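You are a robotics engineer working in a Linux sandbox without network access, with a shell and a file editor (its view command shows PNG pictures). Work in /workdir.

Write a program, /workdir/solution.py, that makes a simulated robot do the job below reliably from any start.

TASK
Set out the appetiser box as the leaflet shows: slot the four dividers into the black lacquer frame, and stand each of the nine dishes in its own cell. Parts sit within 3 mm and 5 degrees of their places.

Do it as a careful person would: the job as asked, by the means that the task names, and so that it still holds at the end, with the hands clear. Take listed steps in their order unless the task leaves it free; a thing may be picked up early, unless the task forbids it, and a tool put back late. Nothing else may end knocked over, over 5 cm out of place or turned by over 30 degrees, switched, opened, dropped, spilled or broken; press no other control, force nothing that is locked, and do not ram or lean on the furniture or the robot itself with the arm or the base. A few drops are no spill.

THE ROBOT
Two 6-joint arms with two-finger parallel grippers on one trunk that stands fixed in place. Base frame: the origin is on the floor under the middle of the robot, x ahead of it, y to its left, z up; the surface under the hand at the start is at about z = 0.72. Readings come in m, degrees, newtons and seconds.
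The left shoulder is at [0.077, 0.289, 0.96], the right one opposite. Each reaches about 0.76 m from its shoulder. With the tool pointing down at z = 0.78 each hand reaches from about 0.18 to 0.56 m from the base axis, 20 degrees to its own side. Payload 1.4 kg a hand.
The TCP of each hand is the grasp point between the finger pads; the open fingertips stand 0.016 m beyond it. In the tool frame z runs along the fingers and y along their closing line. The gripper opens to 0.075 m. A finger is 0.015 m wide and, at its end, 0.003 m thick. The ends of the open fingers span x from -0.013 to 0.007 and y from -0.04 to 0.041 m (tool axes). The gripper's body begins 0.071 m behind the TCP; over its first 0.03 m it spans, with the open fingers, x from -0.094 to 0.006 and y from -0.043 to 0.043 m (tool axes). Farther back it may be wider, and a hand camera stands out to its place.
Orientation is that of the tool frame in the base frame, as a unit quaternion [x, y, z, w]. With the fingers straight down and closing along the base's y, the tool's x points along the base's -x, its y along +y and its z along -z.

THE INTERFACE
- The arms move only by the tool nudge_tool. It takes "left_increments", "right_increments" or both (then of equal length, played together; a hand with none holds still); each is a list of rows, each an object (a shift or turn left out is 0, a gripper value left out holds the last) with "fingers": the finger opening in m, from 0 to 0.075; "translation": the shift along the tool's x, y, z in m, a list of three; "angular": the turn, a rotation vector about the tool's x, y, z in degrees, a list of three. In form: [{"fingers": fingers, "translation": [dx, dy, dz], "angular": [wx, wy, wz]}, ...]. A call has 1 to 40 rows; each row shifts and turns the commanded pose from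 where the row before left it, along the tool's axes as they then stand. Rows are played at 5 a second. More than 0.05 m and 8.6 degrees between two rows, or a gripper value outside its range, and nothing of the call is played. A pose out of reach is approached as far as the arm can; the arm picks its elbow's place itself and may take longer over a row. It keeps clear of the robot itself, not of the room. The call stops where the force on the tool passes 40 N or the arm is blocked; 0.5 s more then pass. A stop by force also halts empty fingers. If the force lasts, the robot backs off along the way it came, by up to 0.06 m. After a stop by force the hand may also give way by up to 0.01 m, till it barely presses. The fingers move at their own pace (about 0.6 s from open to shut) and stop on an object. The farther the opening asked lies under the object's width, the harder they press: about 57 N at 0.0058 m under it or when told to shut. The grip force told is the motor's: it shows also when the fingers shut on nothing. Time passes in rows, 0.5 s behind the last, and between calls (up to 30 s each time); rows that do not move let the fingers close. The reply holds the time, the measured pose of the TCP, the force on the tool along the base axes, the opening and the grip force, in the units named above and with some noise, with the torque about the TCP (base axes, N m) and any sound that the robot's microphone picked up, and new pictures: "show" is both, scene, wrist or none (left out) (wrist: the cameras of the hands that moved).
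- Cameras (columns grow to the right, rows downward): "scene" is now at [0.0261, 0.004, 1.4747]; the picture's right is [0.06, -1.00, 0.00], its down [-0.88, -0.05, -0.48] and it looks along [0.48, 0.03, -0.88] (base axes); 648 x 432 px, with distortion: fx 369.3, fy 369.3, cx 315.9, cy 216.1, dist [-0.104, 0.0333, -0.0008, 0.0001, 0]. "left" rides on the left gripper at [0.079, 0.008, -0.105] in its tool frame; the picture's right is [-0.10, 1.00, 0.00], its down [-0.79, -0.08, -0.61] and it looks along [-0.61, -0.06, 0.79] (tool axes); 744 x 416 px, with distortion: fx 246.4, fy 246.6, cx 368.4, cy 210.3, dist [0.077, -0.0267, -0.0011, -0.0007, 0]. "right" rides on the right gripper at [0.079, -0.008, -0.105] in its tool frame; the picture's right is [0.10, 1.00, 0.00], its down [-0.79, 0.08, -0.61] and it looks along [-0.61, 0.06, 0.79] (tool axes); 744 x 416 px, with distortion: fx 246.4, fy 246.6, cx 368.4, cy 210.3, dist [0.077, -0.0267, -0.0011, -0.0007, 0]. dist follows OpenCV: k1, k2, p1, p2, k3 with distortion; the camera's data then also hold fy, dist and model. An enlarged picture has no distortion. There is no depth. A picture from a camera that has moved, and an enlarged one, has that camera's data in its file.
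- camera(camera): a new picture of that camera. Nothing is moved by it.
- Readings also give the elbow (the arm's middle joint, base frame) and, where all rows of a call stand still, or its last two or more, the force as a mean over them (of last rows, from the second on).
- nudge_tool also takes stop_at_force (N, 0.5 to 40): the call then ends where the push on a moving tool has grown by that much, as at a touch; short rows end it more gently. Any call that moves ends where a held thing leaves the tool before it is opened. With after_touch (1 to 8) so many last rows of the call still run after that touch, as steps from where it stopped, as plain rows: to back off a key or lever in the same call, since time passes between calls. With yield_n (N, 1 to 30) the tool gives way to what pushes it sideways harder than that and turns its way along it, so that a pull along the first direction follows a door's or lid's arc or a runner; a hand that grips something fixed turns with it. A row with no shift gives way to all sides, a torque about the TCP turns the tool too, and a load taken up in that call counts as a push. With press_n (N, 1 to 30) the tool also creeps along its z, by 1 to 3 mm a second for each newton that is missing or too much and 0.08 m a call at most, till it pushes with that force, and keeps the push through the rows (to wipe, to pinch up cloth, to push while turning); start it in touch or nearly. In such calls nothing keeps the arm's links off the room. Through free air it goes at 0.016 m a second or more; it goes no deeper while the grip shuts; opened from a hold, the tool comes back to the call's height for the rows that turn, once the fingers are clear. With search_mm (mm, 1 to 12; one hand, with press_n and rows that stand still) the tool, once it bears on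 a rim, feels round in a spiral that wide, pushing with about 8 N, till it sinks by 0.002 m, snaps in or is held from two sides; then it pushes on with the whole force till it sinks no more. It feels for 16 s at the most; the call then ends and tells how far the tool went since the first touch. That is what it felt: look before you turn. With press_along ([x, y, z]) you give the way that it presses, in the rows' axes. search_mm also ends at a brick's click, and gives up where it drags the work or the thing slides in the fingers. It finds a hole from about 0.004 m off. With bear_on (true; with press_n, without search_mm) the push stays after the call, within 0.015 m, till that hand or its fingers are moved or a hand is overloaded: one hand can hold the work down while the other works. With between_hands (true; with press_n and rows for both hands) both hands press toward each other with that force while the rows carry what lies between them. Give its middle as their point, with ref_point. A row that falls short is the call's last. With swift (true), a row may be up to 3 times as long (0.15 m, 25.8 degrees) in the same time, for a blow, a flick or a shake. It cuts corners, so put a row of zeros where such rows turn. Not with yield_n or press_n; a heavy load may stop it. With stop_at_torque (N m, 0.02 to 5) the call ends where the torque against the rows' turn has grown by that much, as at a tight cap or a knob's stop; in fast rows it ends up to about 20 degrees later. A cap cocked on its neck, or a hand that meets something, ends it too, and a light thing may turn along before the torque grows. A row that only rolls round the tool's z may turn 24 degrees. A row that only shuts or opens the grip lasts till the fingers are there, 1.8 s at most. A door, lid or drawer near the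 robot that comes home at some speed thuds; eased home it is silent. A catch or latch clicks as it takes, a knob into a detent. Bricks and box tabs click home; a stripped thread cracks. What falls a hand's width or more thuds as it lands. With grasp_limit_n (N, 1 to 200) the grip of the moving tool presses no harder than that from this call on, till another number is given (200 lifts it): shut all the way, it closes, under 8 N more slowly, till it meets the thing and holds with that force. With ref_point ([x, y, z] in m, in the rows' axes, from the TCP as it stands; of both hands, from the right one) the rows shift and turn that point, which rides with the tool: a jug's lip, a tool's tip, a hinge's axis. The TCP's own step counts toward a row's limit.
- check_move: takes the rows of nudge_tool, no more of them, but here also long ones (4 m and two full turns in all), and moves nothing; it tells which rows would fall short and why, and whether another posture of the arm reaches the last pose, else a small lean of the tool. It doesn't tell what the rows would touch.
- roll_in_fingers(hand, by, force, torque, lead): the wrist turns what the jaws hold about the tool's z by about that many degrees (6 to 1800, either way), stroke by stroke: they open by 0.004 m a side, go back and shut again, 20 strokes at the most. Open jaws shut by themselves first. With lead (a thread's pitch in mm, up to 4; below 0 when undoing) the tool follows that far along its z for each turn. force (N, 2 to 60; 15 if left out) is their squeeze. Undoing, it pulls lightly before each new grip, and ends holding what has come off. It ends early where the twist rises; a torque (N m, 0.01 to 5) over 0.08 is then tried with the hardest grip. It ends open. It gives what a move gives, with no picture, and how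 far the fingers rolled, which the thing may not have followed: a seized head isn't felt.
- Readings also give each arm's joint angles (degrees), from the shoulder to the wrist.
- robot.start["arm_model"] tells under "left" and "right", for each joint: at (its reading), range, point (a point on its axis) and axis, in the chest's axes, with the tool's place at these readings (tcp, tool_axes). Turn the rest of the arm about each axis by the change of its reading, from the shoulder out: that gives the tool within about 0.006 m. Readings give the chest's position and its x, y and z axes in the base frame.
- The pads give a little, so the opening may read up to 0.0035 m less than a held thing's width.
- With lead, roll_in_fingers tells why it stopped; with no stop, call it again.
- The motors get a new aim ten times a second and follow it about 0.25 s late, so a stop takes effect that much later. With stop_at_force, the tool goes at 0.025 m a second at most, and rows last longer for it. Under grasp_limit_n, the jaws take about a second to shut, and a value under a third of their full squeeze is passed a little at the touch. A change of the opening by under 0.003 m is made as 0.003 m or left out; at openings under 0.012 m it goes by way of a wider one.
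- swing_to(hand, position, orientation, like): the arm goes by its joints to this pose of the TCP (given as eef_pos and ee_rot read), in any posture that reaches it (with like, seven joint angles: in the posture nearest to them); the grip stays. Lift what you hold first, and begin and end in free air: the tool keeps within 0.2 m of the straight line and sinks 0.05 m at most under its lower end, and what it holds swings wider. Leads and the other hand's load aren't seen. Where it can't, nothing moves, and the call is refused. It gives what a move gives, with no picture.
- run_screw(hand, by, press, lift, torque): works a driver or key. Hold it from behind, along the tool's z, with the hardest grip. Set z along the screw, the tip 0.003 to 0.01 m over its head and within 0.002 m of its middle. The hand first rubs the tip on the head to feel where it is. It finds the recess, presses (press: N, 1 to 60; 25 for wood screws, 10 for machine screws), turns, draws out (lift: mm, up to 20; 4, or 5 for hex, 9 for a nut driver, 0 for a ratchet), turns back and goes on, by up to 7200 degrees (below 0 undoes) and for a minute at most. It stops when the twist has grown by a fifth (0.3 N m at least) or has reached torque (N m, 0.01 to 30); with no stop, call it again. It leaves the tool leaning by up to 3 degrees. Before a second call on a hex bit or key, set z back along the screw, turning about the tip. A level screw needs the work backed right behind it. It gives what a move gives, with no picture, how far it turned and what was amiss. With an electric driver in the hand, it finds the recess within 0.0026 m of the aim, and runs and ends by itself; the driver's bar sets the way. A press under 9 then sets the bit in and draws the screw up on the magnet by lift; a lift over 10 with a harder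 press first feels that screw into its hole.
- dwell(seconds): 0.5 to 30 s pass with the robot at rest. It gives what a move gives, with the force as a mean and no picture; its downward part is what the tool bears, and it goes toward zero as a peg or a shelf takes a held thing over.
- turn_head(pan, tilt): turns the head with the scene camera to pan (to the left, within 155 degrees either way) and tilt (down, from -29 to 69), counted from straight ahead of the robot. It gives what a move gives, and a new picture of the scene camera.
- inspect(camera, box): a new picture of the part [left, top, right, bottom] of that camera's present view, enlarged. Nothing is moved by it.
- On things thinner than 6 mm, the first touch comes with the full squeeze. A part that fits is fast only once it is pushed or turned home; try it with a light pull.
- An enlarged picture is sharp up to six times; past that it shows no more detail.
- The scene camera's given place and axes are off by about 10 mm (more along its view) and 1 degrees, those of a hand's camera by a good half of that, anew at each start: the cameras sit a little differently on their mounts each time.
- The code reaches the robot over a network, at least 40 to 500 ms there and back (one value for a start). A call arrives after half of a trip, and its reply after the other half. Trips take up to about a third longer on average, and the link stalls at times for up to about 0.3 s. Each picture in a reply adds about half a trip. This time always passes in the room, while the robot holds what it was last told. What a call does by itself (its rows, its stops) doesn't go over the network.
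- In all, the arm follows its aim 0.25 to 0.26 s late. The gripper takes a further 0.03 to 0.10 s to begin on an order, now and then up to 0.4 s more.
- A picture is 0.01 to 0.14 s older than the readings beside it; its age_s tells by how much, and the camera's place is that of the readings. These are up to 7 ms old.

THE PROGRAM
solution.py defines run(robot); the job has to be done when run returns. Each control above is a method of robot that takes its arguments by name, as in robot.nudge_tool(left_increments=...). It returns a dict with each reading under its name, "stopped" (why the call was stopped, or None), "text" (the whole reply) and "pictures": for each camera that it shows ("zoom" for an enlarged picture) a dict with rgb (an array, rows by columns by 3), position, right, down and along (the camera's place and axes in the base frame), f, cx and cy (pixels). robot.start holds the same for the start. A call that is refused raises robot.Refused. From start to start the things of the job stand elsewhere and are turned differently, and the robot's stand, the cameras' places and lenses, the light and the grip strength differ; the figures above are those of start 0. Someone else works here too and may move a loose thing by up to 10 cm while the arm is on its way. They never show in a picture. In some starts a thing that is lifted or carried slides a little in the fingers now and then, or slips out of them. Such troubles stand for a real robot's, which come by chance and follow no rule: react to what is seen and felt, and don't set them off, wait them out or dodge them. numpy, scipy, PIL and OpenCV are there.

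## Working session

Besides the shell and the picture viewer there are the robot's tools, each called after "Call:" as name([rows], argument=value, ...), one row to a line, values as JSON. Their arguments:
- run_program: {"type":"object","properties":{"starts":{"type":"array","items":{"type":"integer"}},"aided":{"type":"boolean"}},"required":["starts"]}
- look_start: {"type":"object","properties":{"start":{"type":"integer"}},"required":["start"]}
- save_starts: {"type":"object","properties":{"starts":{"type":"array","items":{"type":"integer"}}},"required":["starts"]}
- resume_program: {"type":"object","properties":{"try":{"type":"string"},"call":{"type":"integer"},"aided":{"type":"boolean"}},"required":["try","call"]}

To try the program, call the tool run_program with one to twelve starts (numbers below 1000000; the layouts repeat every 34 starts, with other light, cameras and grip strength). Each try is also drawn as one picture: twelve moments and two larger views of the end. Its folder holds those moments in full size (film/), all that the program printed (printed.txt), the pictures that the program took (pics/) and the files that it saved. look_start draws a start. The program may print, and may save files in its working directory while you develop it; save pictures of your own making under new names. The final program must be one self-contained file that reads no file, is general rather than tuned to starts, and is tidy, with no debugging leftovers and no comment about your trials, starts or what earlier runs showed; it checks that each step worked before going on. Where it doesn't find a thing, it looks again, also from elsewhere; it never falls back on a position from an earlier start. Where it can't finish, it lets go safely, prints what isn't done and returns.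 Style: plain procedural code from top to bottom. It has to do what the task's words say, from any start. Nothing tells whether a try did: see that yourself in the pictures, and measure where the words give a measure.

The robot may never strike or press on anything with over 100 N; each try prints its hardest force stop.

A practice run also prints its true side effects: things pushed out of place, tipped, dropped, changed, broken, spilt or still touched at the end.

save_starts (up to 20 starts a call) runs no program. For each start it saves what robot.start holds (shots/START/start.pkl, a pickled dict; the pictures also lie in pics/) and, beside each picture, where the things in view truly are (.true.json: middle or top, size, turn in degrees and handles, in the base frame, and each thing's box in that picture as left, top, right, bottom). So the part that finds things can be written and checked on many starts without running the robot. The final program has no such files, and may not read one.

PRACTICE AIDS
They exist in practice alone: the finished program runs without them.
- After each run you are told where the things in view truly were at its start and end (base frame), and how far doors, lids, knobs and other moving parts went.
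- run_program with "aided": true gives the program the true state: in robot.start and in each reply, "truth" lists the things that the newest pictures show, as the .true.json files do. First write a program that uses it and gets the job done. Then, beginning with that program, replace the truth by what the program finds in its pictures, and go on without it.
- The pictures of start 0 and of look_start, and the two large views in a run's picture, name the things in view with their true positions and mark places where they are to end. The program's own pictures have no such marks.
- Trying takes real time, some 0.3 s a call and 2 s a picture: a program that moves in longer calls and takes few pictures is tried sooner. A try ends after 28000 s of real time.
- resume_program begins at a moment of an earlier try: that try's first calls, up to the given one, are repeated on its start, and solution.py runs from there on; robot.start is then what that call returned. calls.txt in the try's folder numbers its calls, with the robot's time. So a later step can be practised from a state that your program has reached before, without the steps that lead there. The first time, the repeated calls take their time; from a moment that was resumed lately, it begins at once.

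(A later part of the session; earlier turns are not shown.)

```bash
cd /workdir; mkdir -p tools tmp; cat > tools/summ.py <<'E'
import json,glob,pickle
for s in range(38):
    T={}
    for c in ['scene','left','right']:
        try: j=json.load(open(f'shots/{s}/pics/000_{c}.true.json'))
        except Exception as e: continue
        for t in j['things']:
            T[(t['name'],tuple(t['centre']))]=t
    print('---',s,len(T))
    for k,t in T.items():
        if 'dish' not in k[0]: print('  ',k[0],t['centre'],t['size'],t['yaw'])
    print('  ',' '.join(f"{k[0][:4]}({k[1][0]:.2f},{k[1][1]:.2f})" for k,t in T.items() if 'dish' in k[0]), set(tuple(t['size']) for k,t in T.items() if 'dish' in k[0]))
E
python3 tools/summ.py
```

```text
--- 0 14
   lacquer frame [0.568, 0.118, 0.735] [0.234, 0.234, 0.03] -61.0
   red divider [0.44, 0.448, 0.735] [0.223, 0.005, 0.022] 0.0
   pale divider [0.44, 0.396, 0.735] [0.223, 0.005, 0.022] 0.0
   red divider [0.44, 0.344, 0.735] [0.223, 0.005, 0.022] 0.0
   pale divider [0.44, 0.292, 0.735] [0.223, 0.005, 0.022] 0.0
   edam(0.35,0.02) tofu(0.52,-0.24) pump(0.53,-0.11) blac(0.70,-0.13) radi(0.35,-0.20) roe (0.55,-0.36) omel(0.36,0.10) cucu(0.26,-0.07) plum(0.42,-0.11) {(0.052, 0.052, 0.045)}
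--- 1 14
   lacquer frame [0.523, 0.086, 0.735] [0.234, 0.234, 0.03] -88.0
   red divider [0.44, 0.398, 0.735] [0.223, 0.005, 0.022] 0.0
   pale divider [0.44, 0.346, 0.735] [0.223, 0.005, 0.022] 0.0
   red divider [0.44, 0.294, 0.735] [0.223, 0.005, 0.022] 0.0
   pale divider [0.44, 0.242, 0.735] [0.223, 0.005, 0.022] 0.0
   edam(0.35,-0.20) tofu(0.50,-0.11) pump(0.26,-0.28) blac(0.38,-0.30) radi(0.27,0.12) roe (0.66,-0.33) omel(0.28,-0.03) cucu(0.28,-0.20) plum(0.54,-0.46) {(0.052, 0.052, 0.045)}
--- 2 14
   lacquer frame [0.45, -0.031, 0.735] [0.234, 0.234, 0.03] -86.0
   red divider [0.39, 0.298, 0.735] [0.223, 0.005, 0.022] 0.0
   pale divider [0.39, 0.246, 0.735] [0.223, 0.005, 0.022] 0.0
   red divider [0.39, 0.194, 0.735] [0.223, 0.005, 0.022] 0.0
   pale divider [0.39, 0.142, 0.735] [0.223, 0.005, 0.022] 0.0
   edam(0.61,-0.34) tofu(0.51,-0.35) pump(0.49,-0.21) blac(0.39,-0.28) radi(0.34,-0.37) roe (0.25,-0.15) omel(0.23,-0.39) cucu(0.26,-0.30) plum(0.34,-0.50) {(0.052, 0.052, 0.045)}
--- 3 14
   lacquer frame [0.356, 0.024, 0.735] [0.234, 0.234, 0.03] -15.0
   red divider [0.39, 0.348, 0.735] [0.223, 0.005, 0.022] 0.0
   pale divider [0.39, 0.296, 0.735] [0.223, 0.005, 0.022] 0.0
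   red divider [0.39, 0.244, 0.735] [0.223, 0.005, 0.022] 0.0
   pale divider [0.39, 0.192, 0.735] [0.223, 0.005, 0.022] 0.0
   edam(0.57,-0.08) tofu(0.68,-0.25) pump(0.53,-0.48) blac(0.39,-0.29) radi(0.28,-0.16) roe (0.47,-0.20) omel(0.40,-0.43) cucu(0.57,-0.30) plum(0.28,-0.36) {(0.052, 0.052, 0.045)}
--- 4 15
   lacquer frame [0.551, -0.078, 0.735] [0.234, 0.234, 0.03] -88.0
   red divider [0.44, 0.298, 0.735] [0.223, 0.005, 0.022] 0.0
   pale divider [0.44, 0.246, 0.735] [0.223, 0.005, 0.022] 0.0
   red divider [0.44, 0.194, 0.735] [0.223, 0.005, 0.022] 0.0
   pale divider [0.44, 0.142, 0.735] [0.223, 0.005, 0.022] 0.0
   sushi boat leaflet [0.43, 0.741, 0.873] [0.42, 0.193, 0.265] 180.0
   edam(0.36,-0.54) tofu(0.50,-0.27) pump(0.30,-0.12) blac(0.61,-0.26) radi(0.35,-0.31) roe (0.30,-0.20) omel(0.26,0.03) cucu(0.55,-0.46) plum(0.63,-0.34) {(0.052, 0.052, 0.045)}
--- 5 14
   lacquer frame [0.624, 0.116, 0.735] [0.234, 0.234, 0.03] -8.0
   red divider [0.49, 0.448, 0.735] [0.223, 0.005, 0.022] 0.0
   pale divider [0.49, 0.396, 0.735] [0.223, 0.005, 0.022] 0.0
   red divider [0.49, 0.344, 0.735] [0.223, 0.005, 0.022] 0.0
   pale divider [0.49, 0.292, 0.735] [0.223, 0.005, 0.022] 0.0
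   edam(0.51,-0.15) tofu(0.45,-0.36) pump(0.55,-0.30) blac(0.45,-0.07) radi(0.34,-0.32) roe (0.41,-0.25) omel(0.38,0.01) cucu(0.36,0.13) plum(0.63,-0.08) {(0.052, 0.052, 0.045)}
--- 6 14
   lacquer frame [0.571, -0.002, 0.735] [0.234, 0.234, 0.03] 99.0
   red divider [0.44, 0.348, 0.735] [0.223, 0.005, 0.022] 0.0
   pale divider [0.44, 0.296, 0.735] [0.223, 0.005, 0.022] 0.0
   red divider [0.44, 0.244, 0.735] [0.223, 0.005, 0.022] 0.0
   pale divider [0.44, 0.192, 0.735] [0.223, 0.005, 0.022] 0.0
   edam(0.27,-0.21) tofu(0.70,-0.34) pump(0.26,-0.13) blac(0.32,-0.38) radi(0.34,-0.47) roe (0.66,-0.25) omel(0.36,-0.02) cucu(0.47,-0.21) plum(0.47,-0.37) {(0.052, 0.052, 0.045)}
--- 7 14
   lacquer frame [0.574, 0.001, 0.735] [0.234, 0.234, 0.03] 175.0
   red divider [0.44, 0.348, 0.735] [0.223, 0.005, 0.022] 0.0
   pale divider [0.44, 0.296, 0.735] [0.223, 0.005, 0.022] 0.0
   red divider [0.44, 0.244, 0.735] [0.223, 0.005, 0.022] 0.0
   pale divider [0.44, 0.192, 0.735] [0.223, 0.005, 0.022] 0.0
   edam(0.41,-0.34) tofu(0.40,-0.46) pump(0.28,-0.26) blac(0.59,-0.38) radi(0.32,-0.17) roe (0.50,-0.33) omel(0.66,-0.24) cucu(0.30,0.01) plum(0.41,-0.22) {(0.052, 0.052, 0.045)}
--- 8 14
   lacquer frame [0.619, 0.015, 0.735] [0.234, 0.234, 0.03] -97.0
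   red divider [0.54, 0.348, 0.735] [0.223, 0.005, 0.022] 0.0
   pale divider [0.54, 0.296, 0.735] [0.223, 0.005, 0.022] 0.0
   red divider [0.54, 0.244, 0.735] [0.223, 0.005, 0.022] 0.0
   pale divider [0.54, 0.192, 0.735] [0.223, 0.005, 0.022] 0.0
   edam(0.43,-0.22) tofu(0.56,-0.35) pump(0.39,-0.05) blac(0.68,-0.18) radi(0.46,-0.43) roe (0.78,-0.20) omel(0.66,-0.34) cucu(0.36,-0.13) plum(0.75,-0.39) {(0.052, 0.052, 0.045)}
--- 9 15
   lacquer frame [0.445, -0.043, 0.735] [0.234, 0.234, 0.03] 75.0
   red divider [0.49, 0.298, 0.735] [0.223, 0.005, 0.022] 0.0
   pale divider [0.49, 0.246, 0.735] [0.223, 0.005, 0.022] 0.0
   red divider [0.49, 0.194, 0.735] [0.223, 0.005, 0.022] 0.0
   pale divider [0.49, 0.142, 0.735] [0.223, 0.005, 0.022] 0.0
   sushi boat leaflet [0.48, 0.741, 0.873] [0.42, 0.193, 0.265] 180.0
   edam(0.34,-0.34) tofu(0.66,-0.16) pump(0.39,-0.25) blac(0.55,-0.46) radi(0.31,-0.48) roe (0.65,-0.34) omel(0.43,-0.49) cucu(0.56,-0.28) plum(0.49,-0.37) {(0.052, 0.052, 0.045)}
--- 10 14
   lacquer frame [0.491, 0.019, 0.735] [0.234, 0.234, 0.03] -98.0
   red divider [0.39, 0.348, 0.735] [0.223, 0.005, 0.022] 0.0
   pale divider [0.39, 0.296, 0.735] [0.223, 0.005, 0.022] 0.0
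   red divider [0.39, 0.244, 0.735] [0.223, 0.005, 0.022] 0.0
   pale divider [0.39, 0.192, 0.735] [0.223, 0.005, 0.022] 0.0
   edam(0.34,-0.28) tofu(0.22,-0.14) pump(0.24,-0.24) blac(0.43,-0.30) radi(0.36,-0.40) roe (0.54,-0.37) omel(0.23,-0.38) cucu(0.28,0.06) plum(0.43,-0.17) {(0.052, 0.052, 0.045)}
--- 11 15
   lacquer frame [0.519, 0.149, 0.735] [0.234, 0.234, 0.03] 88.0
   red divider [0.44, 0.448, 0.735] [0.223, 0.005, 0.022] 0.0
   pale divider [0.44, 0.396, 0.735] [0.223, 0.005, 0.022] 0.0
   red divider [0.44, 0.344, 0.735] [0.223, 0.005, 0.022] 0.0
   pale divider [0.44, 0.292, 0.735] [0.223, 0.005, 0.022] 0.0
   lantern leaflet [0.38, -0.711, 0.873] [0.42, 0.193, 0.265] 0.0
   edam(0.62,-0.08) tofu(0.64,-0.28) pump(0.54,-0.18) blac(0.35,-0.20) radi(0.35,-0.05) roe (0.45,-0.10) omel(0.45,-0.35) cucu(0.28,0.04) plum(0.34,-0.30) {(0.052, 0.052, 0.045)}
--- 12 15
   lacquer frame [0.535, -0.024, 0.735] [0.234, 0.234, 0.03] 36.0
   red divider [0.44, 0.348, 0.735] [0.223, 0.005, 0.022] 0.0
   pale divider [0.44, 0.296, 0.735] [0.223, 0.005, 0.022] 0.0
   red divider [0.44, 0.244, 0.735] [0.223, 0.005, 0.022] 0.0
   pale divider [0.44, 0.192, 0.735] [0.223, 0.005, 0.022] 0.0
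   sushi boat leaflet [0.43, 0.791, 0.873] [0.42, 0.193, 0.265] 180.0
   edam(0.47,-0.30) tofu(0.27,-0.29) pump(0.37,-0.31) blac(0.62,-0.30) radi(0.33,-0.42) roe (0.32,-0.02) omel(0.31,-0.18) cucu(0.26,-0.10) plum(0.50,-0.44) {(0.052, 0.052, 0.045)}
--- 13 14
   lacquer frame [0.557, 0.115, 0.735] [0.234, 0.234, 0.03] -97.0
   red divider [0.54, 0.448, 0.735] [0.223, 0.005, 0.022] 0.0
   pale divider [0.54, 0.396, 0.735] [0.223, 0.005, 0.022] 0.0
   red divider [0.54, 0.344, 0.735] [0.223, 0.005, 0.022] 0.0
   pale divider [0.54, 0.292, 0.735] [0.223, 0.005, 0.022] 0.0
   edam(0.46,-0.23) tofu(0.64,-0.13) pump(0.57,-0.11) blac(0.39,-0.08) radi(0.54,-0.40) roe (0.47,-0.07) omel(0.70,-0.37) cucu(0.38,-0.32) plum(0.73,-0.12) {(0.052, 0.052, 0.045)}
--- 14 14
   lacquer frame [0.474, 0.075, 0.735] [0.234, 0.234, 0.03] 88.0
   red divider [0.39, 0.398, 0.735] [0.223, 0.005, 0.022] 0.0
   pale divider [0.39, 0.346, 0.735] [0.223, 0.005, 0.022] 0.0
   red divider [0.39, 0.294, 0.735] [0.223, 0.005, 0.022] 0.0
   pale divider [0.39, 0.242, 0.735] [0.223, 0.005, 0.022] 0.0
   edam(0.36,-0.39) tofu(0.63,-0.21) pump(0.47,-0.23) blac(0.23,-0.40) radi(0.26,-0.04) roe (0.57,-0.10) omel(0.23,-0.16) cucu(0.66,-0.31) plum(0.46,-0.14) {(0.052, 0.052, 0.045)}
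--- 15 16
   lacquer frame [0.521, 0.115, 0.735] [0.234, 0.234, 0.03] -99.0
   red divider [0.44, 0.448, 0.735] [0.223, 0.005, 0.022] 0.0
   pale divider [0.44, 0.396, 0.735] [0.223, 0.005, 0.022] 0.0
   red divider [0.44, 0.344, 0.735] [0.223, 0.005, 0.022] 0.0
   pale divider [0.44, 0.292, 0.735] [0.223, 0.005, 0.022] 0.0
   lantern leaflet [0.38, -0.711, 0.873] [0.42, 0.193, 0.265] 0.0
   grooved post [0.552, -0.89, 0.842] [0.018, 0.018, 0.194] 0.0
   edam(0.47,-0.18) tofu(0.58,-0.34) pump(0.29,0.12) blac(0.45,-0.07) radi(0.32,-0.02) roe (0.66,-0.19) omel(0.34,-0.12) cucu(0.67,-0.10) plum(0.39,-0.30) {(0.052, 0.052, 0.045)}
--- 16 14
   lacquer frame [0.545, 0.125, 0.735] [0.234, 0.234, 0.03] 165.0
   red divider [0.49, 0.448, 0.735] [0.223, 0.005, 0.022] 0.0
   pale divider [0.49, 0.396, 0.735] [0.223, 0.005, 0.022] 0.0
   red divider [0.49, 0.344, 0.735] [0.223, 0.005, 0.022] 0.0
   pale divider [0.49, 0.292, 0.735] [0.223, 0.005, 0.022] 0.0
   edam(0.64,-0.24) tofu(0.32,-0.30) pump(0.35,0.08) blac(0.62,-0.11) radi(0.32,-0.08) roe (0.45,-0.18) omel(0.46,-0.33) cucu(0.69,-0.34) plum(0.47,-0.08) {(0.052, 0.052, 0.045)}
--- 17 14
   lacquer frame [0.48, 0.05, 0.735] [0.234, 0.234, 0.03] -88.0
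   red divider [0.39, 0.398, 0.735] [0.223, 0.005, 0.022] 0.0
   pale divider [0.39, 0.346, 0.735] [0.223, 0.005, 0.022] 0.0
   red divider [0.39, 0.294, 0.735] [0.223, 0.005, 0.022] 0.0
   pale divider [0.39, 0.242, 0.735] [0.223, 0.005, 0.022] 0.0
   edam(0.37,-0.17) tofu(0.44,-0.33) pump(0.28,-0.06) blac(0.23,0.10) radi(0.58,-0.16) roe (0.62,-0.28) omel(0.27,-0.23) cucu(0.45,-0.22) plum(0.36,-0.28) {(0.052, 0.052, 0.045)}
--- 18 14
   lacquer frame [0.547, -0.024, 0.735] [0.234, 0.234, 0.03] -4.0
   red divider [0.44, 0.298, 0.735] [0.223, 0.005, 0.022] 0.0
   pale divider [0.44, 0.246, 0.735] [0.223, 0.005, 0.022] 0.0
   red divider [0.44, 0.194, 0.735] [0.223, 0.005, 0.022] 0.0
   pale divider [0.44, 0.142, 0.735] [0.223, 0.005, 0.022] 0.0
   edam(0.52,-0.48) tofu(0.26,-0.21) pump(0.37,-0.21) blac(0.60,-0.29) radi(0.37,-0.48) roe (0.27,-0.30) omel(0.49,-0.27) cucu(0.28,0.04) plum(0.38,-0.33) {(0.052, 0.052, 0.045)}
--- 19 15
   lacquer frame [0.497, 0.116, 0.735] [0.234, 0.234, 0.03] -111.0
   red divider [0.54, 0.448, 0.735] [0.223, 0.005, 0.022] 0.0
   pale divider [0.54, 0.396, 0.735] [0.223, 0.005, 0.022] 0.0
   red divider [0.54, 0.344, 0.735] [0.223, 0.005, 0.022] 0.0
   pale divider [0.54, 0.292, 0.735] [0.223, 0.005, 0.022] 0.0
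   lantern leaflet [0.48, -0.711, 0.873] [0.42, 0.193, 0.265] 0.0
   edam(0.47,-0.26) tofu(0.47,-0.12) pump(0.73,-0.04) blac(0.51,-0.40) radi(0.66,-0.30) roe (0.59,-0.19) omel(0.38,-0.24) cucu(0.62,-0.10) plum(0.38,-0.15) {(0.052, 0.052, 0.045)}
--- 20 14
   lacquer frame [0.55, 0.051, 0.735] [0.234, 0.234, 0.03] -153.0
   red divider [0.44, 0.398, 0.735] [0.223, 0.005, 0.022] 0.0
   pale divider [0.44, 0.346, 0.735] [0.223, 0.005, 0.022] 0.0
   red divider [0.44, 0.294, 0.735] [0.223, 0.005, 0.022] 0.0
   pale divider [0.44, 0.242, 0.735] [0.223, 0.005, 0.022] 0.0
   edam(0.34,-0.08) tofu(0.62,-0.20) pump(0.28,0.10) blac(0.52,-0.27) radi(0.34,-0.39) roe (0.57,-0.41) omel(0.26,-0.24) cucu(0.49,-0.17) plum(0.39,-0.31) {(0.052, 0.052, 0.045)}
--- 21 14
   lacquer frame [0.516, -0.033, 0.735] [0.234, 0.234, 0.03] -87.0
   red divider [0.44, 0.298, 0.735] [0.223, 0.005, 0.022] 0.0
   pale divider [0.44, 0.246, 0.735] [0.223, 0.005, 0.022] 0.0
   red divider [0.44, 0.194, 0.735] [0.223, 0.005, 0.022] 0.0
   pale divider [0.44, 0.142, 0.735] [0.223, 0.005, 0.022] 0.0
   edam(0.29,-0.24) tofu(0.61,-0.28) pump(0.62,-0.48) blac(0.73,-0.28) radi(0.32,-0.05) roe (0.51,-0.42) omel(0.50,-0.30) cucu(0.49,-0.22) plum(0.37,-0.49) {(0.052, 0.052, 0.045)}
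--- 22 15
   lacquer frame [0.467, -0.026, 0.735] [0.234, 0.234, 0.03] 94.0
   red divider [0.44, 0.298, 0.735] [0.223, 0.005, 0.022] 0.0
   pale divider [0.44, 0.246, 0.735] [0.223, 0.005, 0.022] 0.0
   red divider [0.44, 0.194, 0.735] [0.223, 0.005, 0.022] 0.0
   pale divider [0.44, 0.142, 0.735] [0.223, 0.005, 0.022] 0.0
   sushi boat leaflet [0.43, 0.741, 0.873] [0.42, 0.193, 0.265] 180.0
   edam(0.28,-0.34) tofu(0.56,-0.21) pump(0.44,-0.24) blac(0.41,-0.54) radi(0.66,-0.33) roe (0.63,-0.50) omel(0.51,-0.37) cucu(0.28,-0.17) plum(0.42,-0.37) {(0.052, 0.052, 0.045)}
--- 23 15
   lacquer frame [0.533, -0.088, 0.735] [0.234, 0.234, 0.03] -88.0
   red divider [0.44, 0.348, 0.735] [0.223, 0.005, 0.022] 0.0
   pale divider [0.44, 0.296, 0.735] [0.223, 0.005, 0.022] 0.0
   red divider [0.44, 0.244, 0.735] [0.223, 0.005, 0.022] 0.0
   pale divider [0.44, 0.192, 0.735] [0.223, 0.005, 0.022] 0.0
   lantern leaflet [0.38, -0.811, 0.873] [0.42, 0.193, 0.265] 0.0
   edam(0.27,-0.28) tofu(0.60,-0.39) pump(0.25,-0.20) blac(0.31,-0.09) radi(0.27,-0.36) roe (0.44,-0.28) omel(0.29,-0.47) cucu(0.56,-0.30) plum(0.41,-0.41) {(0.052, 0.052, 0.045)}
--- 24 14
   lacquer frame [0.667, -0.016, 0.735] [0.234, 0.234, 0.03] 90.0
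   red divider [0.54, 0.348, 0.735] [0.223, 0.005, 0.022] 0.0
   pale divider [0.54, 0.296, 0.735] [0.223, 0.005, 0.022] 0.0
   red divider [0.54, 0.244, 0.735] [0.223, 0.005, 0.022] 0.0
   pale divider [0.54, 0.192, 0.735] [0.223, 0.005, 0.022] 0.0
   edam(0.66,-0.44) tofu(0.52,-0.22) pump(0.44,-0.11) blac(0.60,-0.34) radi(0.56,-0.42) roe (0.73,-0.21) omel(0.40,-0.23) cucu(0.41,0.01) plum(0.42,-0.39) {(0.052, 0.052, 0.045)}
--- 25 14
   lacquer frame [0.616, 0.119, 0.735] [0.234, 0.234, 0.03] 92.0
   red divider [0.49, 0.498, 0.735] [0.223, 0.005, 0.022] 0.0
   pale divider [0.49, 0.446, 0.735] [0.223, 0.005, 0.022] 0.0
   red divider [0.49, 0.394, 0.735] [0.223, 0.005, 0.022] 0.0
   pale divider [0.49, 0.342, 0.735] [0.223, 0.005, 0.022] 0.0
   edam(0.65,-0.30) tofu(0.74,-0.12) pump(0.38,0.25) blac(0.45,-0.02) radi(0.31,-0.25) roe (0.60,-0.13) omel(0.33,-0.06) cucu(0.34,0.07) plum(0.55,-0.32) {(0.052, 0.052, 0.045)}
--- 26 14
   lacquer frame [0.563, 0.09, 0.735] [0.234, 0.234, 0.03] 177.0
   red divider [0.44, 0.448, 0.735] [0.223, 0.005, 0.022] 0.0
   pale divider [0.44, 0.396, 0.735] [0.223, 0.005, 0.022] 0.0
   red divider [0.44, 0.344, 0.735] [0.223, 0.005, 0.022] 0.0
   pale divider [0.44, 0.292, 0.735] [0.223, 0.005, 0.022] 0.0
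   edam(0.34,-0.09) tofu(0.60,-0.10) pump(0.26,-0.12) blac(0.52,-0.09) radi(0.51,-0.25) roe (0.30,-0.28) omel(0.36,-0.19) cucu(0.43,-0.09) plum(0.40,-0.35) {(0.052, 0.052, 0.045)}
--- 27 14
   lacquer frame [0.641, 0.041, 0.735] [0.234, 0.234, 0.03] -6.0
   red divider [0.54, 0.398, 0.735] [0.223, 0.005, 0.022] 0.0
   pale divider [0.54, 0.346, 0.735] [0.223, 0.005, 0.022] 0.0
   red divider [0.54, 0.294, 0.735] [0.223, 0.005, 0.022] 0.0
   pale divider [0.54, 0.242, 0.735] [0.223, 0.005, 0.022] 0.0
   edam(0.59,-0.43) tofu(0.40,-0.12) pump(0.72,-0.21) blac(0.43,0.15) radi(0.50,-0.28) roe (0.45,-0.04) omel(0.40,-0.22) cucu(0.62,-0.14) plum(0.68,-0.29) {(0.052, 0.052, 0.045)}
--- 28 15
   lacquer frame [0.544, 0.016, 0.735] [0.234, 0.234, 0.03] 13.0
   red divider [0.44, 0.348, 0.735] [0.223, 0.005, 0.022] 0.0
   pale divider [0.44, 0.296, 0.735] [0.223, 0.005, 0.022] 0.0
   red divider [0.44, 0.244, 0.735] [0.223, 0.005, 0.022] 0.0
   pale divider [0.44, 0.192, 0.735] [0.223, 0.005, 0.022] 0.0
   sushi boat leaflet [0.43, 0.791, 0.873] [0.42, 0.193, 0.265] 180.0
   edam(0.53,-0.41) tofu(0.37,-0.31) pump(0.32,-0.16) blac(0.48,-0.18) radi(0.32,-0.40) roe (0.60,-0.20) omel(0.26,-0.31) cucu(0.27,-0.06) plum(0.62,-0.33) {(0.052, 0.052, 0.045)}
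--- 29 14
   lacquer frame [0.536, 0.098, 0.735] [0.234, 0.234, 0.03] -106.0
   red divider [0.44, 0.448, 0.735] [0.223, 0.005, 0.022] 0.0
   pale divider [0.44, 0.396, 0.735] [0.223, 0.005, 0.022] 0.0
   red divider [0.44, 0.344, 0.735] [0.223, 0.005, 0.022] 0.0
   pale divider [0.44, 0.292, 0.735] [0.223, 0.005, 0.022] 0.0
   edam(0.44,-0.19) tofu(0.46,-0.28) pump(0.38,-0.10) blac(0.62,-0.15) radi(0.38,-0.33) roe (0.30,-0.27) omel(0.33,0.12) cucu(0.52,-0.10) plum(0.27,-0.12) {(0.052, 0.052, 0.045)}
--- 30 15
   lacquer frame [0.601, -0.034, 0.735] [0.234, 0.234, 0.03] -62.0
   red divider [0.49, 0.348, 0.735] [0.223, 0.005, 0.022] 0.0
   pale divider [0.49, 0.296, 0.735] [0.223, 0.005, 0.022] 0.0
   red divider [0.49, 0.244, 0.735] [0.223, 0.005, 0.022] 0.0
   pale divider [0.49, 0.192, 0.735] [0.223, 0.005, 0.022] 0.0
   sushi boat leaflet [0.48, 0.791, 0.873] [0.42, 0.193, 0.265] 180.0
   edam(0.71,-0.31) tofu(0.48,-0.46) pump(0.39,-0.17) blac(0.52,-0.28) radi(0.32,-0.41) roe (0.35,-0.07) omel(0.39,-0.27) cucu(0.35,0.11) plum(0.62,-0.36) {(0.052, 0.052, 0.045)}
--- 31 15
   lacquer frame [0.431, 0.113, 0.735] [0.234, 0.234, 0.03] -84.0
   red divider [0.39, 0.448, 0.735] [0.223, 0.005, 0.022] 0.0
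   pale divider [0.39, 0.396, 0.735] [0.223, 0.005, 0.022] 0.0
   red divider [0.39, 0.344, 0.735] [0.223, 0.005, 0.022] 0.0
   pale divider [0.39, 0.292, 0.735] [0.223, 0.005, 0.022] 0.0
   appetiser leaflet [0.731, 0.058, 0.853] [0.42, 0.193, 0.265] -87.0
   edam(0.23,-0.36) tofu(0.47,-0.35) pump(0.36,-0.24) blac(0.43,-0.08) radi(0.34,-0.14) roe (0.55,-0.09) omel(0.46,-0.25) cucu(0.56,-0.20) plum(0.24,-0.04) {(0.052, 0.052, 0.045)}
--- 32 14
   lacquer frame [0.58, 0.071, 0.735] [0.234, 0.234, 0.03] -92.0
   red divider [0.49, 0.398, 0.735] [0.223, 0.005, 0.022] 0.0
   pale divider [0.49, 0.346, 0.735] [0.223, 0.005, 0.022] 0.0
   red divider [0.49, 0.294, 0.735] [0.223, 0.005, 0.022] 0.0
   pale divider [0.49, 0.242, 0.735] [0.223, 0.005, 0.022] 0.0
   edam(0.52,-0.23) tofu(0.66,-0.32) pump(0.36,0.16) blac(0.50,-0.14) radi(0.34,-0.06) roe (0.33,-0.33) omel(0.37,-0.15) cucu(0.61,-0.11) plum(0.61,-0.41) {(0.052, 0.052, 0.045)}
--- 33 14
   lacquer frame [0.531, 0.071, 0.735] [0.234, 0.234, 0.03] -87.0
   red divider [0.44, 0.398, 0.735] [0.223, 0.005, 0.022] 0.0
   pale divider [0.44, 0.346, 0.735] [0.223, 0.005, 0.022] 0.0
   red divider [0.44, 0.294, 0.735] [0.223, 0.005, 0.022] 0.0
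   pale divider [0.44, 0.242, 0.735] [0.223, 0.005, 0.022] 0.0
   edam(0.62,-0.16) tofu(0.60,-0.27) pump(0.29,0.18) blac(0.49,-0.24) radi(0.29,-0.30) roe (0.40,-0.17) omel(0.35,-0.01) cucu(0.27,-0.12) plum(0.44,-0.37) {(0.052, 0.052, 0.045)}
--- 34 15
   lacquer frame [0.568, 0.118, 0.735] [0.234, 0.234, 0.03] -61.0
   red divider [0.44, 0.448, 0.735] [0.223, 0.005, 0.022] 0.0
   pale divider [0.44, 0.396, 0.735] [0.223, 0.005, 0.022] 0.0
   red divider [0.44, 0.344, 0.735] [0.223, 0.005, 0.022] 0.0
   pale divider [0.44, 0.292, 0.735] [0.223, 0.005, 0.022] 0.0
   sushi boat leaflet [0.43, 0.891, 0.873] [0.42, 0.193, 0.265] 180.0
   edam(0.35,0.02) tofu(0.52,-0.24) pump(0.53,-0.11) blac(0.70,-0.13) radi(0.35,-0.20) roe (0.55,-0.36) omel(0.36,0.10) cucu(0.26,-0.07) plum(0.42,-0.11) {(0.052, 0.052, 0.045)}
--- 35 14
   lacquer frame [0.523, 0.086, 0.735] [0.234, 0.234, 0.03] -88.0
   red divider [0.44, 0.398, 0.735] [0.223, 0.005, 0.022] 0.0
   pale divider [0.44, 0.346, 0.735] [0.223, 0.005, 0.022] 0.0
   red divider [0.44, 0.294, 0.735] [0.223, 0.005, 0.022] 0.0
   pale divider [0.44, 0.242, 0.735] [0.223, 0.005, 0.022] 0.0
   edam(0.35,-0.20) tofu(0.50,-0.11) pump(0.26,-0.28) blac(0.38,-0.30) radi(0.27,0.12) roe (0.66,-0.33) omel(0.28,-0.03) cucu(0.28,-0.20) plum(0.54,-0.46) {(0.052, 0.052, 0.045)}
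--- 36 14
   lacquer frame [0.45, -0.031, 0.735] [0.234, 0.234, 0.03] -86.0
   red divider [0.39, 0.298, 0.735] [0.223, 0.005, 0.022] 0.0
   pale divider [0.39, 0.246, 0.735] [0.223, 0.005, 0.022] 0.0
   red divider [0.39, 0.194, 0.735] [0.223, 0.005, 0.022] 0.0
   pale divider [0.39, 0.142, 0.735] [0.223, 0.005, 0.022] 0.0
   edam(0.61,-0.34) tofu(0.51,-0.35) pump(0.49,-0.21) blac(0.39,-0.28) radi(0.34,-0.37) roe (0.25,-0.15) omel(0.23,-0.39) cucu(0.26,-0.30) plum(0.34,-0.50) {(0.052, 0.052, 0.045)}
--- 37 15
   lacquer frame [0.356, 0.024, 0.735] [0.234, 0.234, 0.03] -15.0
   red divider [0.39, 0.348, 0.735] [0.223, 0.005, 0.022] 0.0
   pale divider [0.39, 0.296, 0.735] [0.223, 0.005, 0.022] 0.0
   red divider [0.39, 0.244, 0.735] [0.223, 0.005, 0.022] 0.0
   pale divider [0.39, 0.192, 0.735] [0.223, 0.005, 0.022] 0.0
   lantern leaflet [0.33, -0.811, 0.873] [0.42, 0.193, 0.265] 0.0
   edam(0.57,-0.08) tofu(0.68,-0.25) pump(0.53,-0.48) blac(0.39,-0.29) radi(0.28,-0.16) roe (0.47,-0.20) omel(0.40,-0.43) cucu(0.57,-0.30) plum(0.28,-0.36) {(0.052, 0.052, 0.045)}
```

```bash
cd /workdir; cat > solution.py <<'E'
import numpy as np
from scipy.spatial.transform import Rotation as Rot
def run(robot):
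    print([m for m in dir(robot) if not m.startswith('_')])
    print(robot.start.keys())
    q=[0,1,0,0]
    for h,s in (('left',1),('right',-1)):
        try:
            r=robot.swing_to(hand=h,position=[0.25,s*0.50,1.0],orientation=q)
            print(r['text'])
        except robot.Refused as e: print('ref',e)
    r=robot.turn_head(pan=0,tilt=55)
    print(r['text'])
    print(r.keys())
    T={t['name']:t for t in r['truth']} if isinstance(r['truth'],list) else r['truth']
    print(T)
    r=robot.turn_head(pan=5,tilt=42)
    r=robot.inspect(camera='scene',box=[200,110,420,280])
    print(r['text']); print({k:(v if k!='rgb' else v.shape) for k,v in r['pictures']['zoom'].items()})
    r=robot.turn_head(pan=10,tilt=55)
    r=robot.inspect(camera='scene',box=[270,130,430,280])
    r=robot.inspect(camera='scene',box=[130,180,290,330])
E
```

```text
(no output)
```

Call:
run_program(starts=[0], aided=true)

```text
start 0: the program ran to its end; ended at 11 s after 8 calls; force stops 0; side effects: none; picture: runs/004_start0/film.png
truly, at the start (base frame, m): lacquer frame middle [0.568, 0.118, 0.735], turned -61.0 degrees; red divider middle [0.44, 0.448, 0.735], turned 0.0 degrees; pale divider middle [0.44, 0.396, 0.735], turned 0.0 degrees; red divider middle [0.44, 0.344, 0.735], turned 0.0 degrees; pale divider middle [0.44, 0.292, 0.735], turned 0.0 degrees; edamame dish middle [0.352, 0.022, 0.742], turned 22.0 degrees; tofu dish middle [0.521, -0.239, 0.742], turned 68.0 degrees; pumpkin dish middle [0.528, -0.114, 0.742], turned 108.0 degrees; black bean dish middle [0.702, -0.133, 0.742], turned -114.0 degrees; radish dish middle [0.349, -0.197, 0.742], turned 91.0 degrees; roe dish middle [0.553, -0.362, 0.742], turned -81.0 degrees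; omelette dish middle [0.36, 0.1, 0.742], turned 174.0 degrees; cucumber dish middle [0.264, -0.071, 0.742], turned 132.0 degrees; plum dish middle [0.419, -0.106, 0.742], turned 139.0 degrees
truly, at the end (base frame, m): lacquer frame middle [0.568, 0.118, 0.735], turned -61.0 degrees; red divider middle [0.44, 0.448, 0.735], turned 0.0 degrees; pale divider middle [0.44, 0.396, 0.735], turned 0.0 degrees; red divider middle [0.44, 0.344, 0.735], turned 0.0 degrees; pale divider middle [0.44, 0.292, 0.735], turned 0.0 degrees; edamame dish middle [0.352, 0.022, 0.742], turned 22.0 degrees; tofu dish middle [0.521, -0.239, 0.742], turned 68.0 degrees; pumpkin dish middle [0.528, -0.114, 0.742], turned 108.0 degrees; black bean dish middle [0.702, -0.133, 0.742], turned -114.0 degrees; radish dish middle [0.349, -0.197, 0.742], turned 91.0 degrees; roe dish middle [0.553, -0.362, 0.742], turned -81.0 degrees; omelette dish middle [0.36, 0.1, 0.742], turned 174.0 degrees; cucumber dish middle [0.264, -0.071, 0.742], turned 132.0 degrees; plum dish middle [0.419, -0.106, 0.742], turned 139.0 degrees; lantern leaflet middle [0.38, -0.711, 0.873], turned 0.0 degrees
right_finger_force', 'right_joint angles', 'right_elbow', 'chest position', 'chest axes', 'head pan, tilt', 'truth', 'pictures'])
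{'lacquer frame': {'name': 'lacquer frame', 'centre': [0.568, 0.118, 0.735], 'size': [0.234, 0.234, 0.03], 'yaw': -61.0, 'tilt': 0, 'foot_top_z': [0.72, 0.75]}, 'red divider': {'name': 'red divider', 'centre': [0.44, 0.344, 0.735], 'size': [0.223, 0.005, 0.022], 'yaw': 0.0, 'tilt': 0, 'foot_top_z': [0.724, 0.746]}, 'pale divider': {'name': 'pale divider', 'centre': [0.44, 0.292, 0.735], 'size': [0.223, 0.005, 0.022], 'yaw': 0.0, 'tilt': 0, 'foot_top_z': [0.724, 0.746]}, 'edamame dish': {'name': 'edamame dish', 'centre': [0.352, 0.022, 0.742], 'size': [0.052, 0.052, 0.045], 'yaw': 22.0, 'tilt': 0, 'foot_top_z': [0.72, 0.765]}, 'tofu dish': {'name': 'tofu dish', 'centre': [0.521, -0.239, 0.742], 'size': [0.052, 0.052, 0.045], 'yaw': 68.0, 'tilt': 0, 'foot_top_z': [0.72, 0.765]}, 'pumpkin dish': {'name': 'pumpkin dish', 'centre': [0.528, -0.114, 0.742], 'size': [0.052, 0.052, 0.045], 'yaw': 108.0, 'tilt': 0, 'foot_top_z': [0.72, 0.765]}, 'black bean dish': {'name': 'black bean dish', 'centre': [0.702, -0.133, 0.742], 'size': [0.052, 0.052, 0.045], 'yaw': -114.0, 'tilt': 0, 'foot_top_z': [0.72, 0.765]}, 'radish dish': {'name': 'radish dish', 'centre': [0.349, -0.197, 0.742], 'size': [0.052, 0.052, 0.045], 'yaw': 91.0, 'tilt': 0, 'foot_top_z': [0.72, 0.765]}, 'roe dish': {'name': 'roe dish', 'centre': [0.553, -0.362, 0.742], 'size': [0.052, 0.052, 0.045], 'yaw': -81.0, 'tilt': 0, 'foot_top_z': [0.72, 0.765]}, 'omelette dish': {'name': 'omelette dish', 'centre': [0.36, 0.1, 0.742], 'size': [0.052, 0.052, 0.045], 'yaw': 174.0, 'tilt': 0, 'foot_top_z': [0.72, 0.765]}, 'cucumber dish': {'name': 'cucumber dish', 'centre': [0.264, -0.071, 0.742], 'size': [0.052, 0.052, 0.045], 'yaw': 132.0, 'tilt': 0, 'foot_top_z': [0.72, 0.765]}, 'plum dish': {'name': 'plum dish', 'centre': [0.419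, -0.106, 0.742], 'size': [0.052, 0.052, 0.045], 'yaw': 139.0, 'tilt': 0, 'foot_top_z': [0.72, 0.765]}, 'lantern leaflet': {'name': 'lantern leaflet', 'centre': [0.38, -0.711, 0.873], 'size': [0.42, 0.193, 0.265], 'yaw': 0.0, 'tilt': 0, 'foot_top_z': [0.74, 1.005]}}
2.53 times; it has an f, cx and cy of its own
{'position': array([0.0484, 0.0082, 1.5032]), 'right': array([ 0.0872, -0.9962,  0.    ]), 'down': array([-0.6676, -0.0585, -0.7422]), 'along': array([ 0.7394,  0.0647, -0.6702]), 'f': 932.5, 'cx': 339.4, 'cy': 272.6, 'age_s': 0.051, 'rgb': (436, 648, 3)}
```

```bash
cd /workdir; ls -R runs/004_start0 | head -60; cat runs/004_start0/calls.txt; head -c 2500 runs/004_start0/printed.txt
```

```text
runs/004_start0:
calls.txt
film
film.png
pics
printed.txt
solution.py

runs/004_start0/film:
00_0s.png
01_0s.png
02_5s.png
03_5s.png
04_5s.png
05_7s.png
06_7s.png
07_9s.png
08_9s.png
09_9s.png
10_11s.png
11_11s.png

runs/004_start0/pics:
000_left.json
000_left.png
000_right.json
000_right.png
000_scene.json
000_scene.png
003_scene.json
003_scene.png
004_scene.json
004_scene.png
005_zoom.json
005_zoom.png
006_scene.json
006_scene.png
007_zoom.json
007_zoom.png
008_zoom.json
008_zoom.png
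1 1.8 s swing_to
2 3.7 s swing_to
3 5.2 s turn_head
4 7.0 s turn_head
5 7.7 s inspect
6 9.4 s turn_head
7 10.1 s inspect
8 10.8 s inspect
['Refused', 'start']
dict_keys(['stopped', 'text', 'time_s', 'left_eef_pos', 'left_ee_rot', 'left_ft_force', 'left_ft_torque', 'left_width', 'left_finger_force', 'left_joint angles', 'left_elbow', 'right_eef_pos', 'right_ee_rot', 'right_ft_force', 'right_ft_torque', 'right_width', 'right_finger_force', 'right_joint angles', 'right_elbow', 'chest position', 'chest axes', 'head pan, tilt', 'truth', 'pictures', 'arm_model'])
time_s: 1.8
left_eef_pos: [0.25, 0.5017, 1.0002]
left_ee_rot: [0.0, 1.0, 0.005, -0.002]
left_ft_force: [2.1, 0.2, 0.9]
left_ft_torque: [0.06, 0.0, 0.03]
left_width: 0.0751
left_finger_force: 0.0
left_joint angles: [-40.4, 7.9, 0.0, 91.6, 80.2, 90.6, -40.4]
left_elbow: [0.103, 0.3372, 1.2208]
right_eef_pos: [0.356, -0.1713, 0.9413]
right_ee_rot: [-0.002, 1.0, 0.003, 0.002]
right_ft_force: [-0.1, 0.2, 0.4]
right_ft_torque: [0.0, 0.0, -0.02]
right_width: 0.0751
right_finger_force: 0.1
right_joint angles: [20.6, 20.3, 0.0, 89.4, 70.0, 89.7, 20.4]
right_elbow: [0.1641, -0.261, 1.2079]
chest position: [0.0, 0.0, 0.9602]
chest axes: [[1.0, 0.0001, 0.0], [-0.0001, 1.0, 0.0], [0.0, 0.0, 1.0]]
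head pan, tilt: [3.2, 61.5]
time_s: 3.7
left_eef_pos: [0.25, 0.5006, 0.9996]
left_ee_rot: [0.0, 1.0, 0.004, -0.003]
left_ft_force: [-0.9, -0.5, 0.0]
left_ft_torque: [0.02, -0.02, 0.01]
left_width: 0.0751
left_finger_force: 0.0
left_joint angles: [-40.4, 8.0, 0.0, 91.7, 80.3, 90.5, -40.4]
left_elbow: [0.103, 0.3372, 1.2208]
right_eef_pos: [0.2507, -0.5016, 0.9998]
right_ee_rot: [0.002, 1.0, -0.001, 0.0]
right_ft_force: [2.4, -1.9, 1.2]
right_ft_torque: [-0.02, -0.01, -0.03]
right_width: 0.0751
right_finger_force: 0.0
right_joint angles: [-40.6, 8.2, 0.0, 91.3, 80.4, 90.0, -40.5]
right_elbow: [0.1039, -0.3381, 1.2211]
chest position: [0.0, 0.0, 0.9602]
chest axes: [[1.0, -0.0002, 0.0], [0.0002, 1.0, 0.0], [0.0, 0.0, 1.0]]
head pan, tilt: [3.2, 61.5]
time_s: 5.2
left_eef_pos: [0.25, 0.5007, 0.9996]
left_ee_rot: [0.0, 1.0, 0.004, -0.003]
left_ft_force: [-0.4, 0.1, -0.7]
left_ft_torque: [0.01, 0.0, -0.01]
left_width: 0.0751
left_finger_force: 0.1
left_joint angles: [-40.4, 8.0, 0.0, 91.7, 80.3, 90.5, -40.4]
left_elbow: [0.103, 0.3372, 1.2208]
right_eef_pos: [0.2504, -0.5015, 0.9998]
right_ee_rot: [0.002, 1.0, -0.001, 0.0]
right_ft_force: [1.4, -2.3, 1.0]
right_ft_torque: [-0.03, 0.02, -0.04]
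right_width: 0.0751
right_finger_force: 0.0
right_joint angles: [-40.7, 8.1, 0.0, 91.4, 80.5, 90.1, -40.5]
right_elbow: [0.1029, -0.3368, 1.2211]
chest position: [0.0, 0.0, 0.
```

View /workdir/runs/004_start0/film.png

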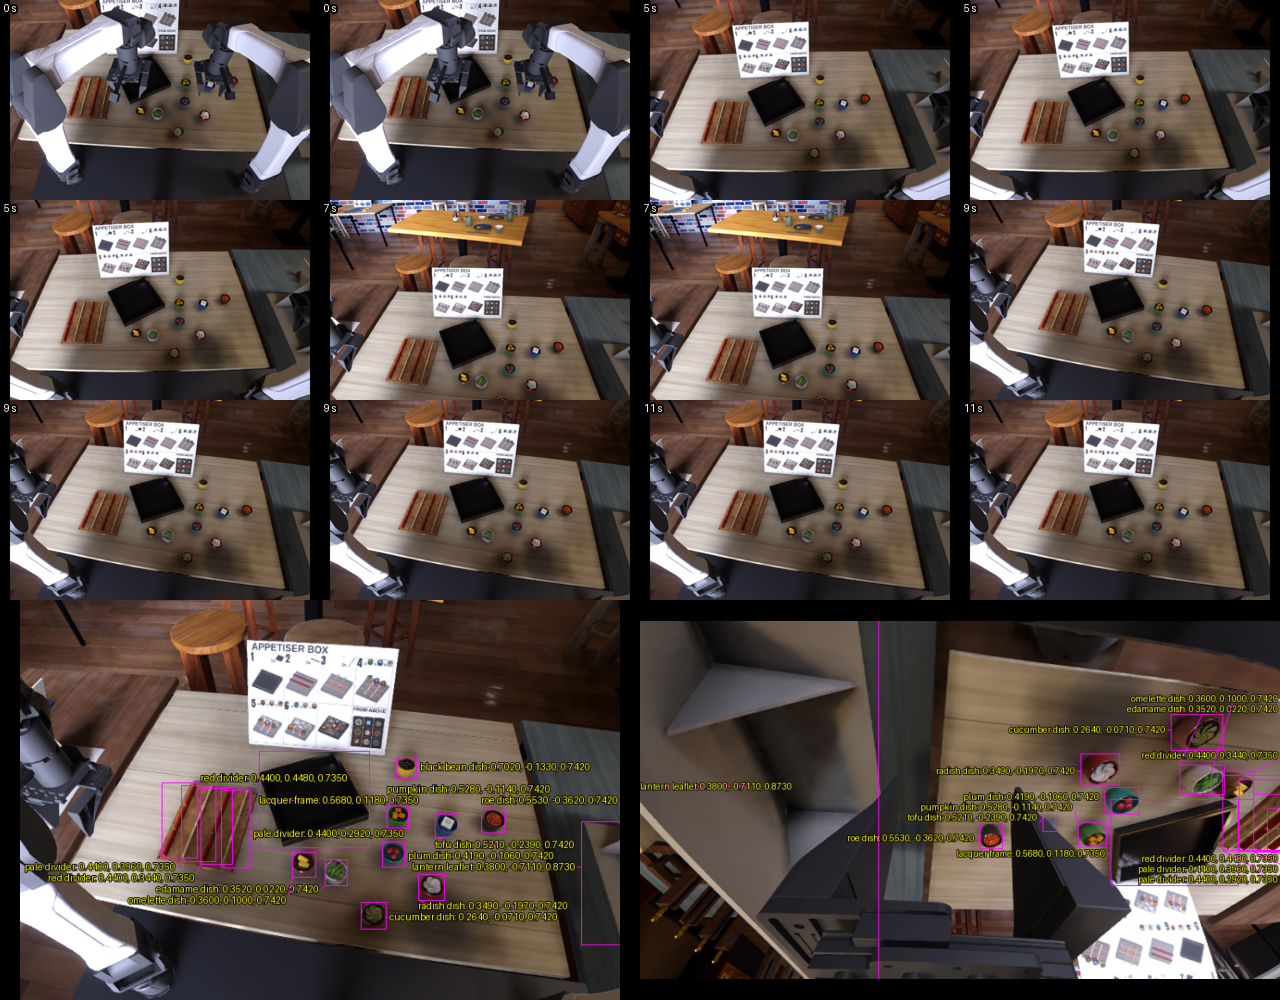

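View /workdir/runs/004_start0/pics/005_zoom.png

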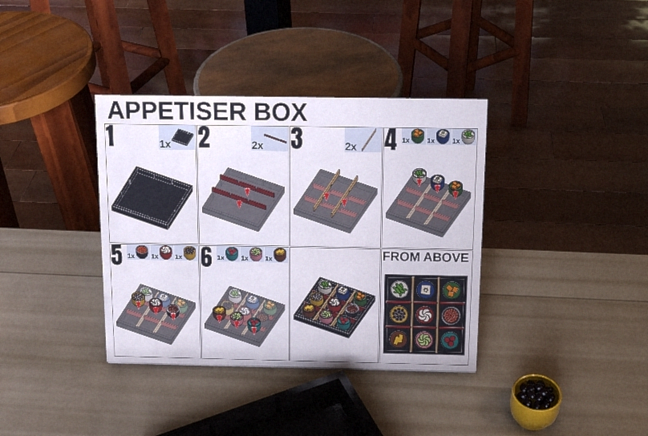

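View /workdir/runs/004_start0/pics/007_zoom.png

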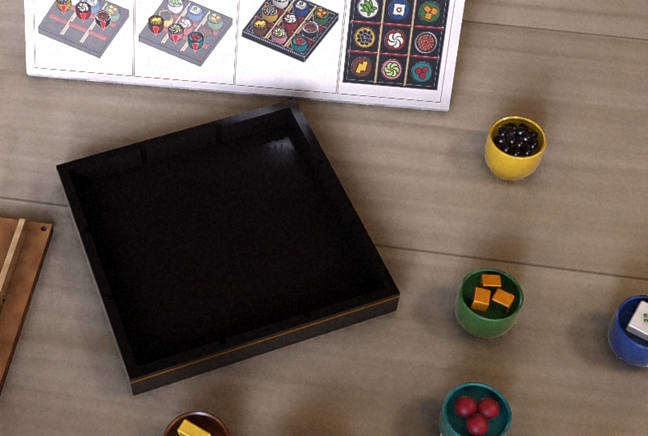

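View /workdir/runs/004_start0/pics/008_zoom.png

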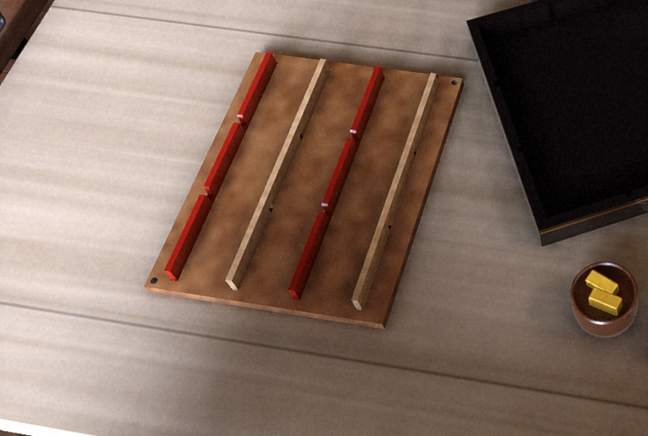

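```bash
cd /workdir; cat > solution.py <<'E'
import numpy as np, cv2
from scipy.spatial.transform import Rotation as Rot
def proj(p,X):
    d=np.asarray(X)-p['position']; z=d@p['along']; x=d@p['right']/z; y=d@p['down']/z
    if 'dist' in p:
        k=p['dist']; r2=x*x+y*y; s=1+k[0]*r2+k[1]*r2*r2; x,y=x*s,y*s
    return np.array([p['f']*x+p['cx'],p['f']*y+p['cy']])
def zoom(robot,cam,c,w,h,name):
    r=robot.inspect(camera=cam,box=[int(c[0]-w/2),int(c[1]-h/2),int(c[0]+w/2),int(c[1]+h/2)])
    cv2.imwrite(name+'.png',r['pictures']['zoom']['rgb'][...,::-1]); return r
def run(robot):
    q=[0,1,0,0]
    for h,s in (('left',1),('right',-1)):
        r=robot.swing_to(hand=h,position=[0.25,s*0.50,1.0],orientation=q)
    r=robot.turn_head(pan=5,tilt=42)
    x0,y0=237,150
    for i,(cx,cy) in enumerate([(270,180),(335,180),(270,225),(335,225)]):
        zoom(robot,'scene',(cx,cy),84,56,f'leaf{i}')
    F=[t for t in r['truth'] if 'frame' in t['name']][0]
    c=np.array(F['centre'])
    for i,yaw in enumerate([F['yaw']+90,F['yaw'],F['yaw']+180]):
        R=Rot.from_euler('z',yaw,degrees=True)*Rot.from_quat(q)
        try:
            r=robot.swing_to(hand='left',position=list(c+[0,0,0.10]+R.apply([-0.06,0,0])),orientation=list(R.as_quat()))
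        except robot.Refused as e:
            print(e); continue
        r=robot.camera(camera='left')
        cv2.imwrite(f'wr{i}.png',r['pictures']['left']['rgb'][...,::-1])
        zoom(robot,'left',(372,110),372,208,f'wz{i}')
E
```

```text
(no output)
```

Call:
run_program(starts=[0], aided=true)

```text
start 0: the program ran to its end; ended at 10 s after 10 calls; force stops 0; side effects: none; picture: runs/005_start0/film.png
truly, at the start (base frame, m): lacquer frame middle [0.568, 0.118, 0.735], turned -61.0 degrees; red divider middle [0.44, 0.448, 0.735], turned 0.0 degrees; pale divider middle [0.44, 0.396, 0.735], turned 0.0 degrees; red divider middle [0.44, 0.344, 0.735], turned 0.0 degrees; pale divider middle [0.44, 0.292, 0.735], turned 0.0 degrees; edamame dish middle [0.352, 0.022, 0.742], turned 22.0 degrees; tofu dish middle [0.521, -0.239, 0.742], turned 68.0 degrees; pumpkin dish middle [0.528, -0.114, 0.742], turned 108.0 degrees; black bean dish middle [0.702, -0.133, 0.742], turned -114.0 degrees; radish dish middle [0.349, -0.197, 0.742], turned 91.0 degrees; roe dish middle [0.553, -0.362, 0.742], turned -81.0 degrees; omelette dish middle [0.36, 0.1, 0.742], turned 174.0 degrees; cucumber dish middle [0.264, -0.071, 0.742], turned 132.0 degrees; plum dish middle [0.419, -0.106, 0.742], turned 139.0 degrees
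truly, at the end (base frame, m): lacquer frame middle [0.568, 0.118, 0.735], turned -61.0 degrees; red divider middle [0.44, 0.448, 0.735], turned 0.0 degrees; pale divider middle [0.44, 0.396, 0.735], turned 0.0 degrees; red divider middle [0.44, 0.344, 0.735], turned 0.0 degrees; pale divider middle [0.44, 0.292, 0.735], turned 0.0 degrees; edamame dish middle [0.352, 0.022, 0.742], turned 22.0 degrees; tofu dish middle [0.521, -0.239, 0.742], turned 68.0 degrees; pumpkin dish middle [0.528, -0.114, 0.742], turned 108.0 degrees; black bean dish middle [0.702, -0.133, 0.742], turned -114.0 degrees; radish dish middle [0.349, -0.197, 0.742], turned 91.0 degrees; roe dish middle [0.553, -0.362, 0.742], turned -81.0 degrees; omelette dish middle [0.36, 0.1, 0.742], turned 174.0 degrees; cucumber dish middle [0.264, -0.071, 0.742], turned 132.0 degrees; plum dish middle [0.419, -0.106, 0.742], turned 139.0 degrees; lantern leaflet middle [0.38, -0.711, 0.873], turned 0.0 degrees
it found no way there; nothing moved
it found no way there; nothing moved
it found no way there; nothing moved
```

```bash
cd /workdir; ls runs/005_start0; python3 -c "
import cv2,numpy as np
a=[cv2.imread(f'runs/005_start0/leaf{i}.png') for i in range(4)]
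print([x.shape for x in a])
h=min(x.shape[0] for x in a)
cv2.imwrite('tmp/a.png',np.vstack([np.hstack([a[0][:h],a[1][:h]]),np.hstack([a[2][:h],a[3][:h]])]))
"
```

```text
calls.txt
film
film.png
leaf0.png
leaf1.png
leaf2.png
leaf3.png
pics
printed.txt
solution.py
[(436, 648, 3), (436, 648, 3), (436, 648, 3), (436, 648, 3)]
```

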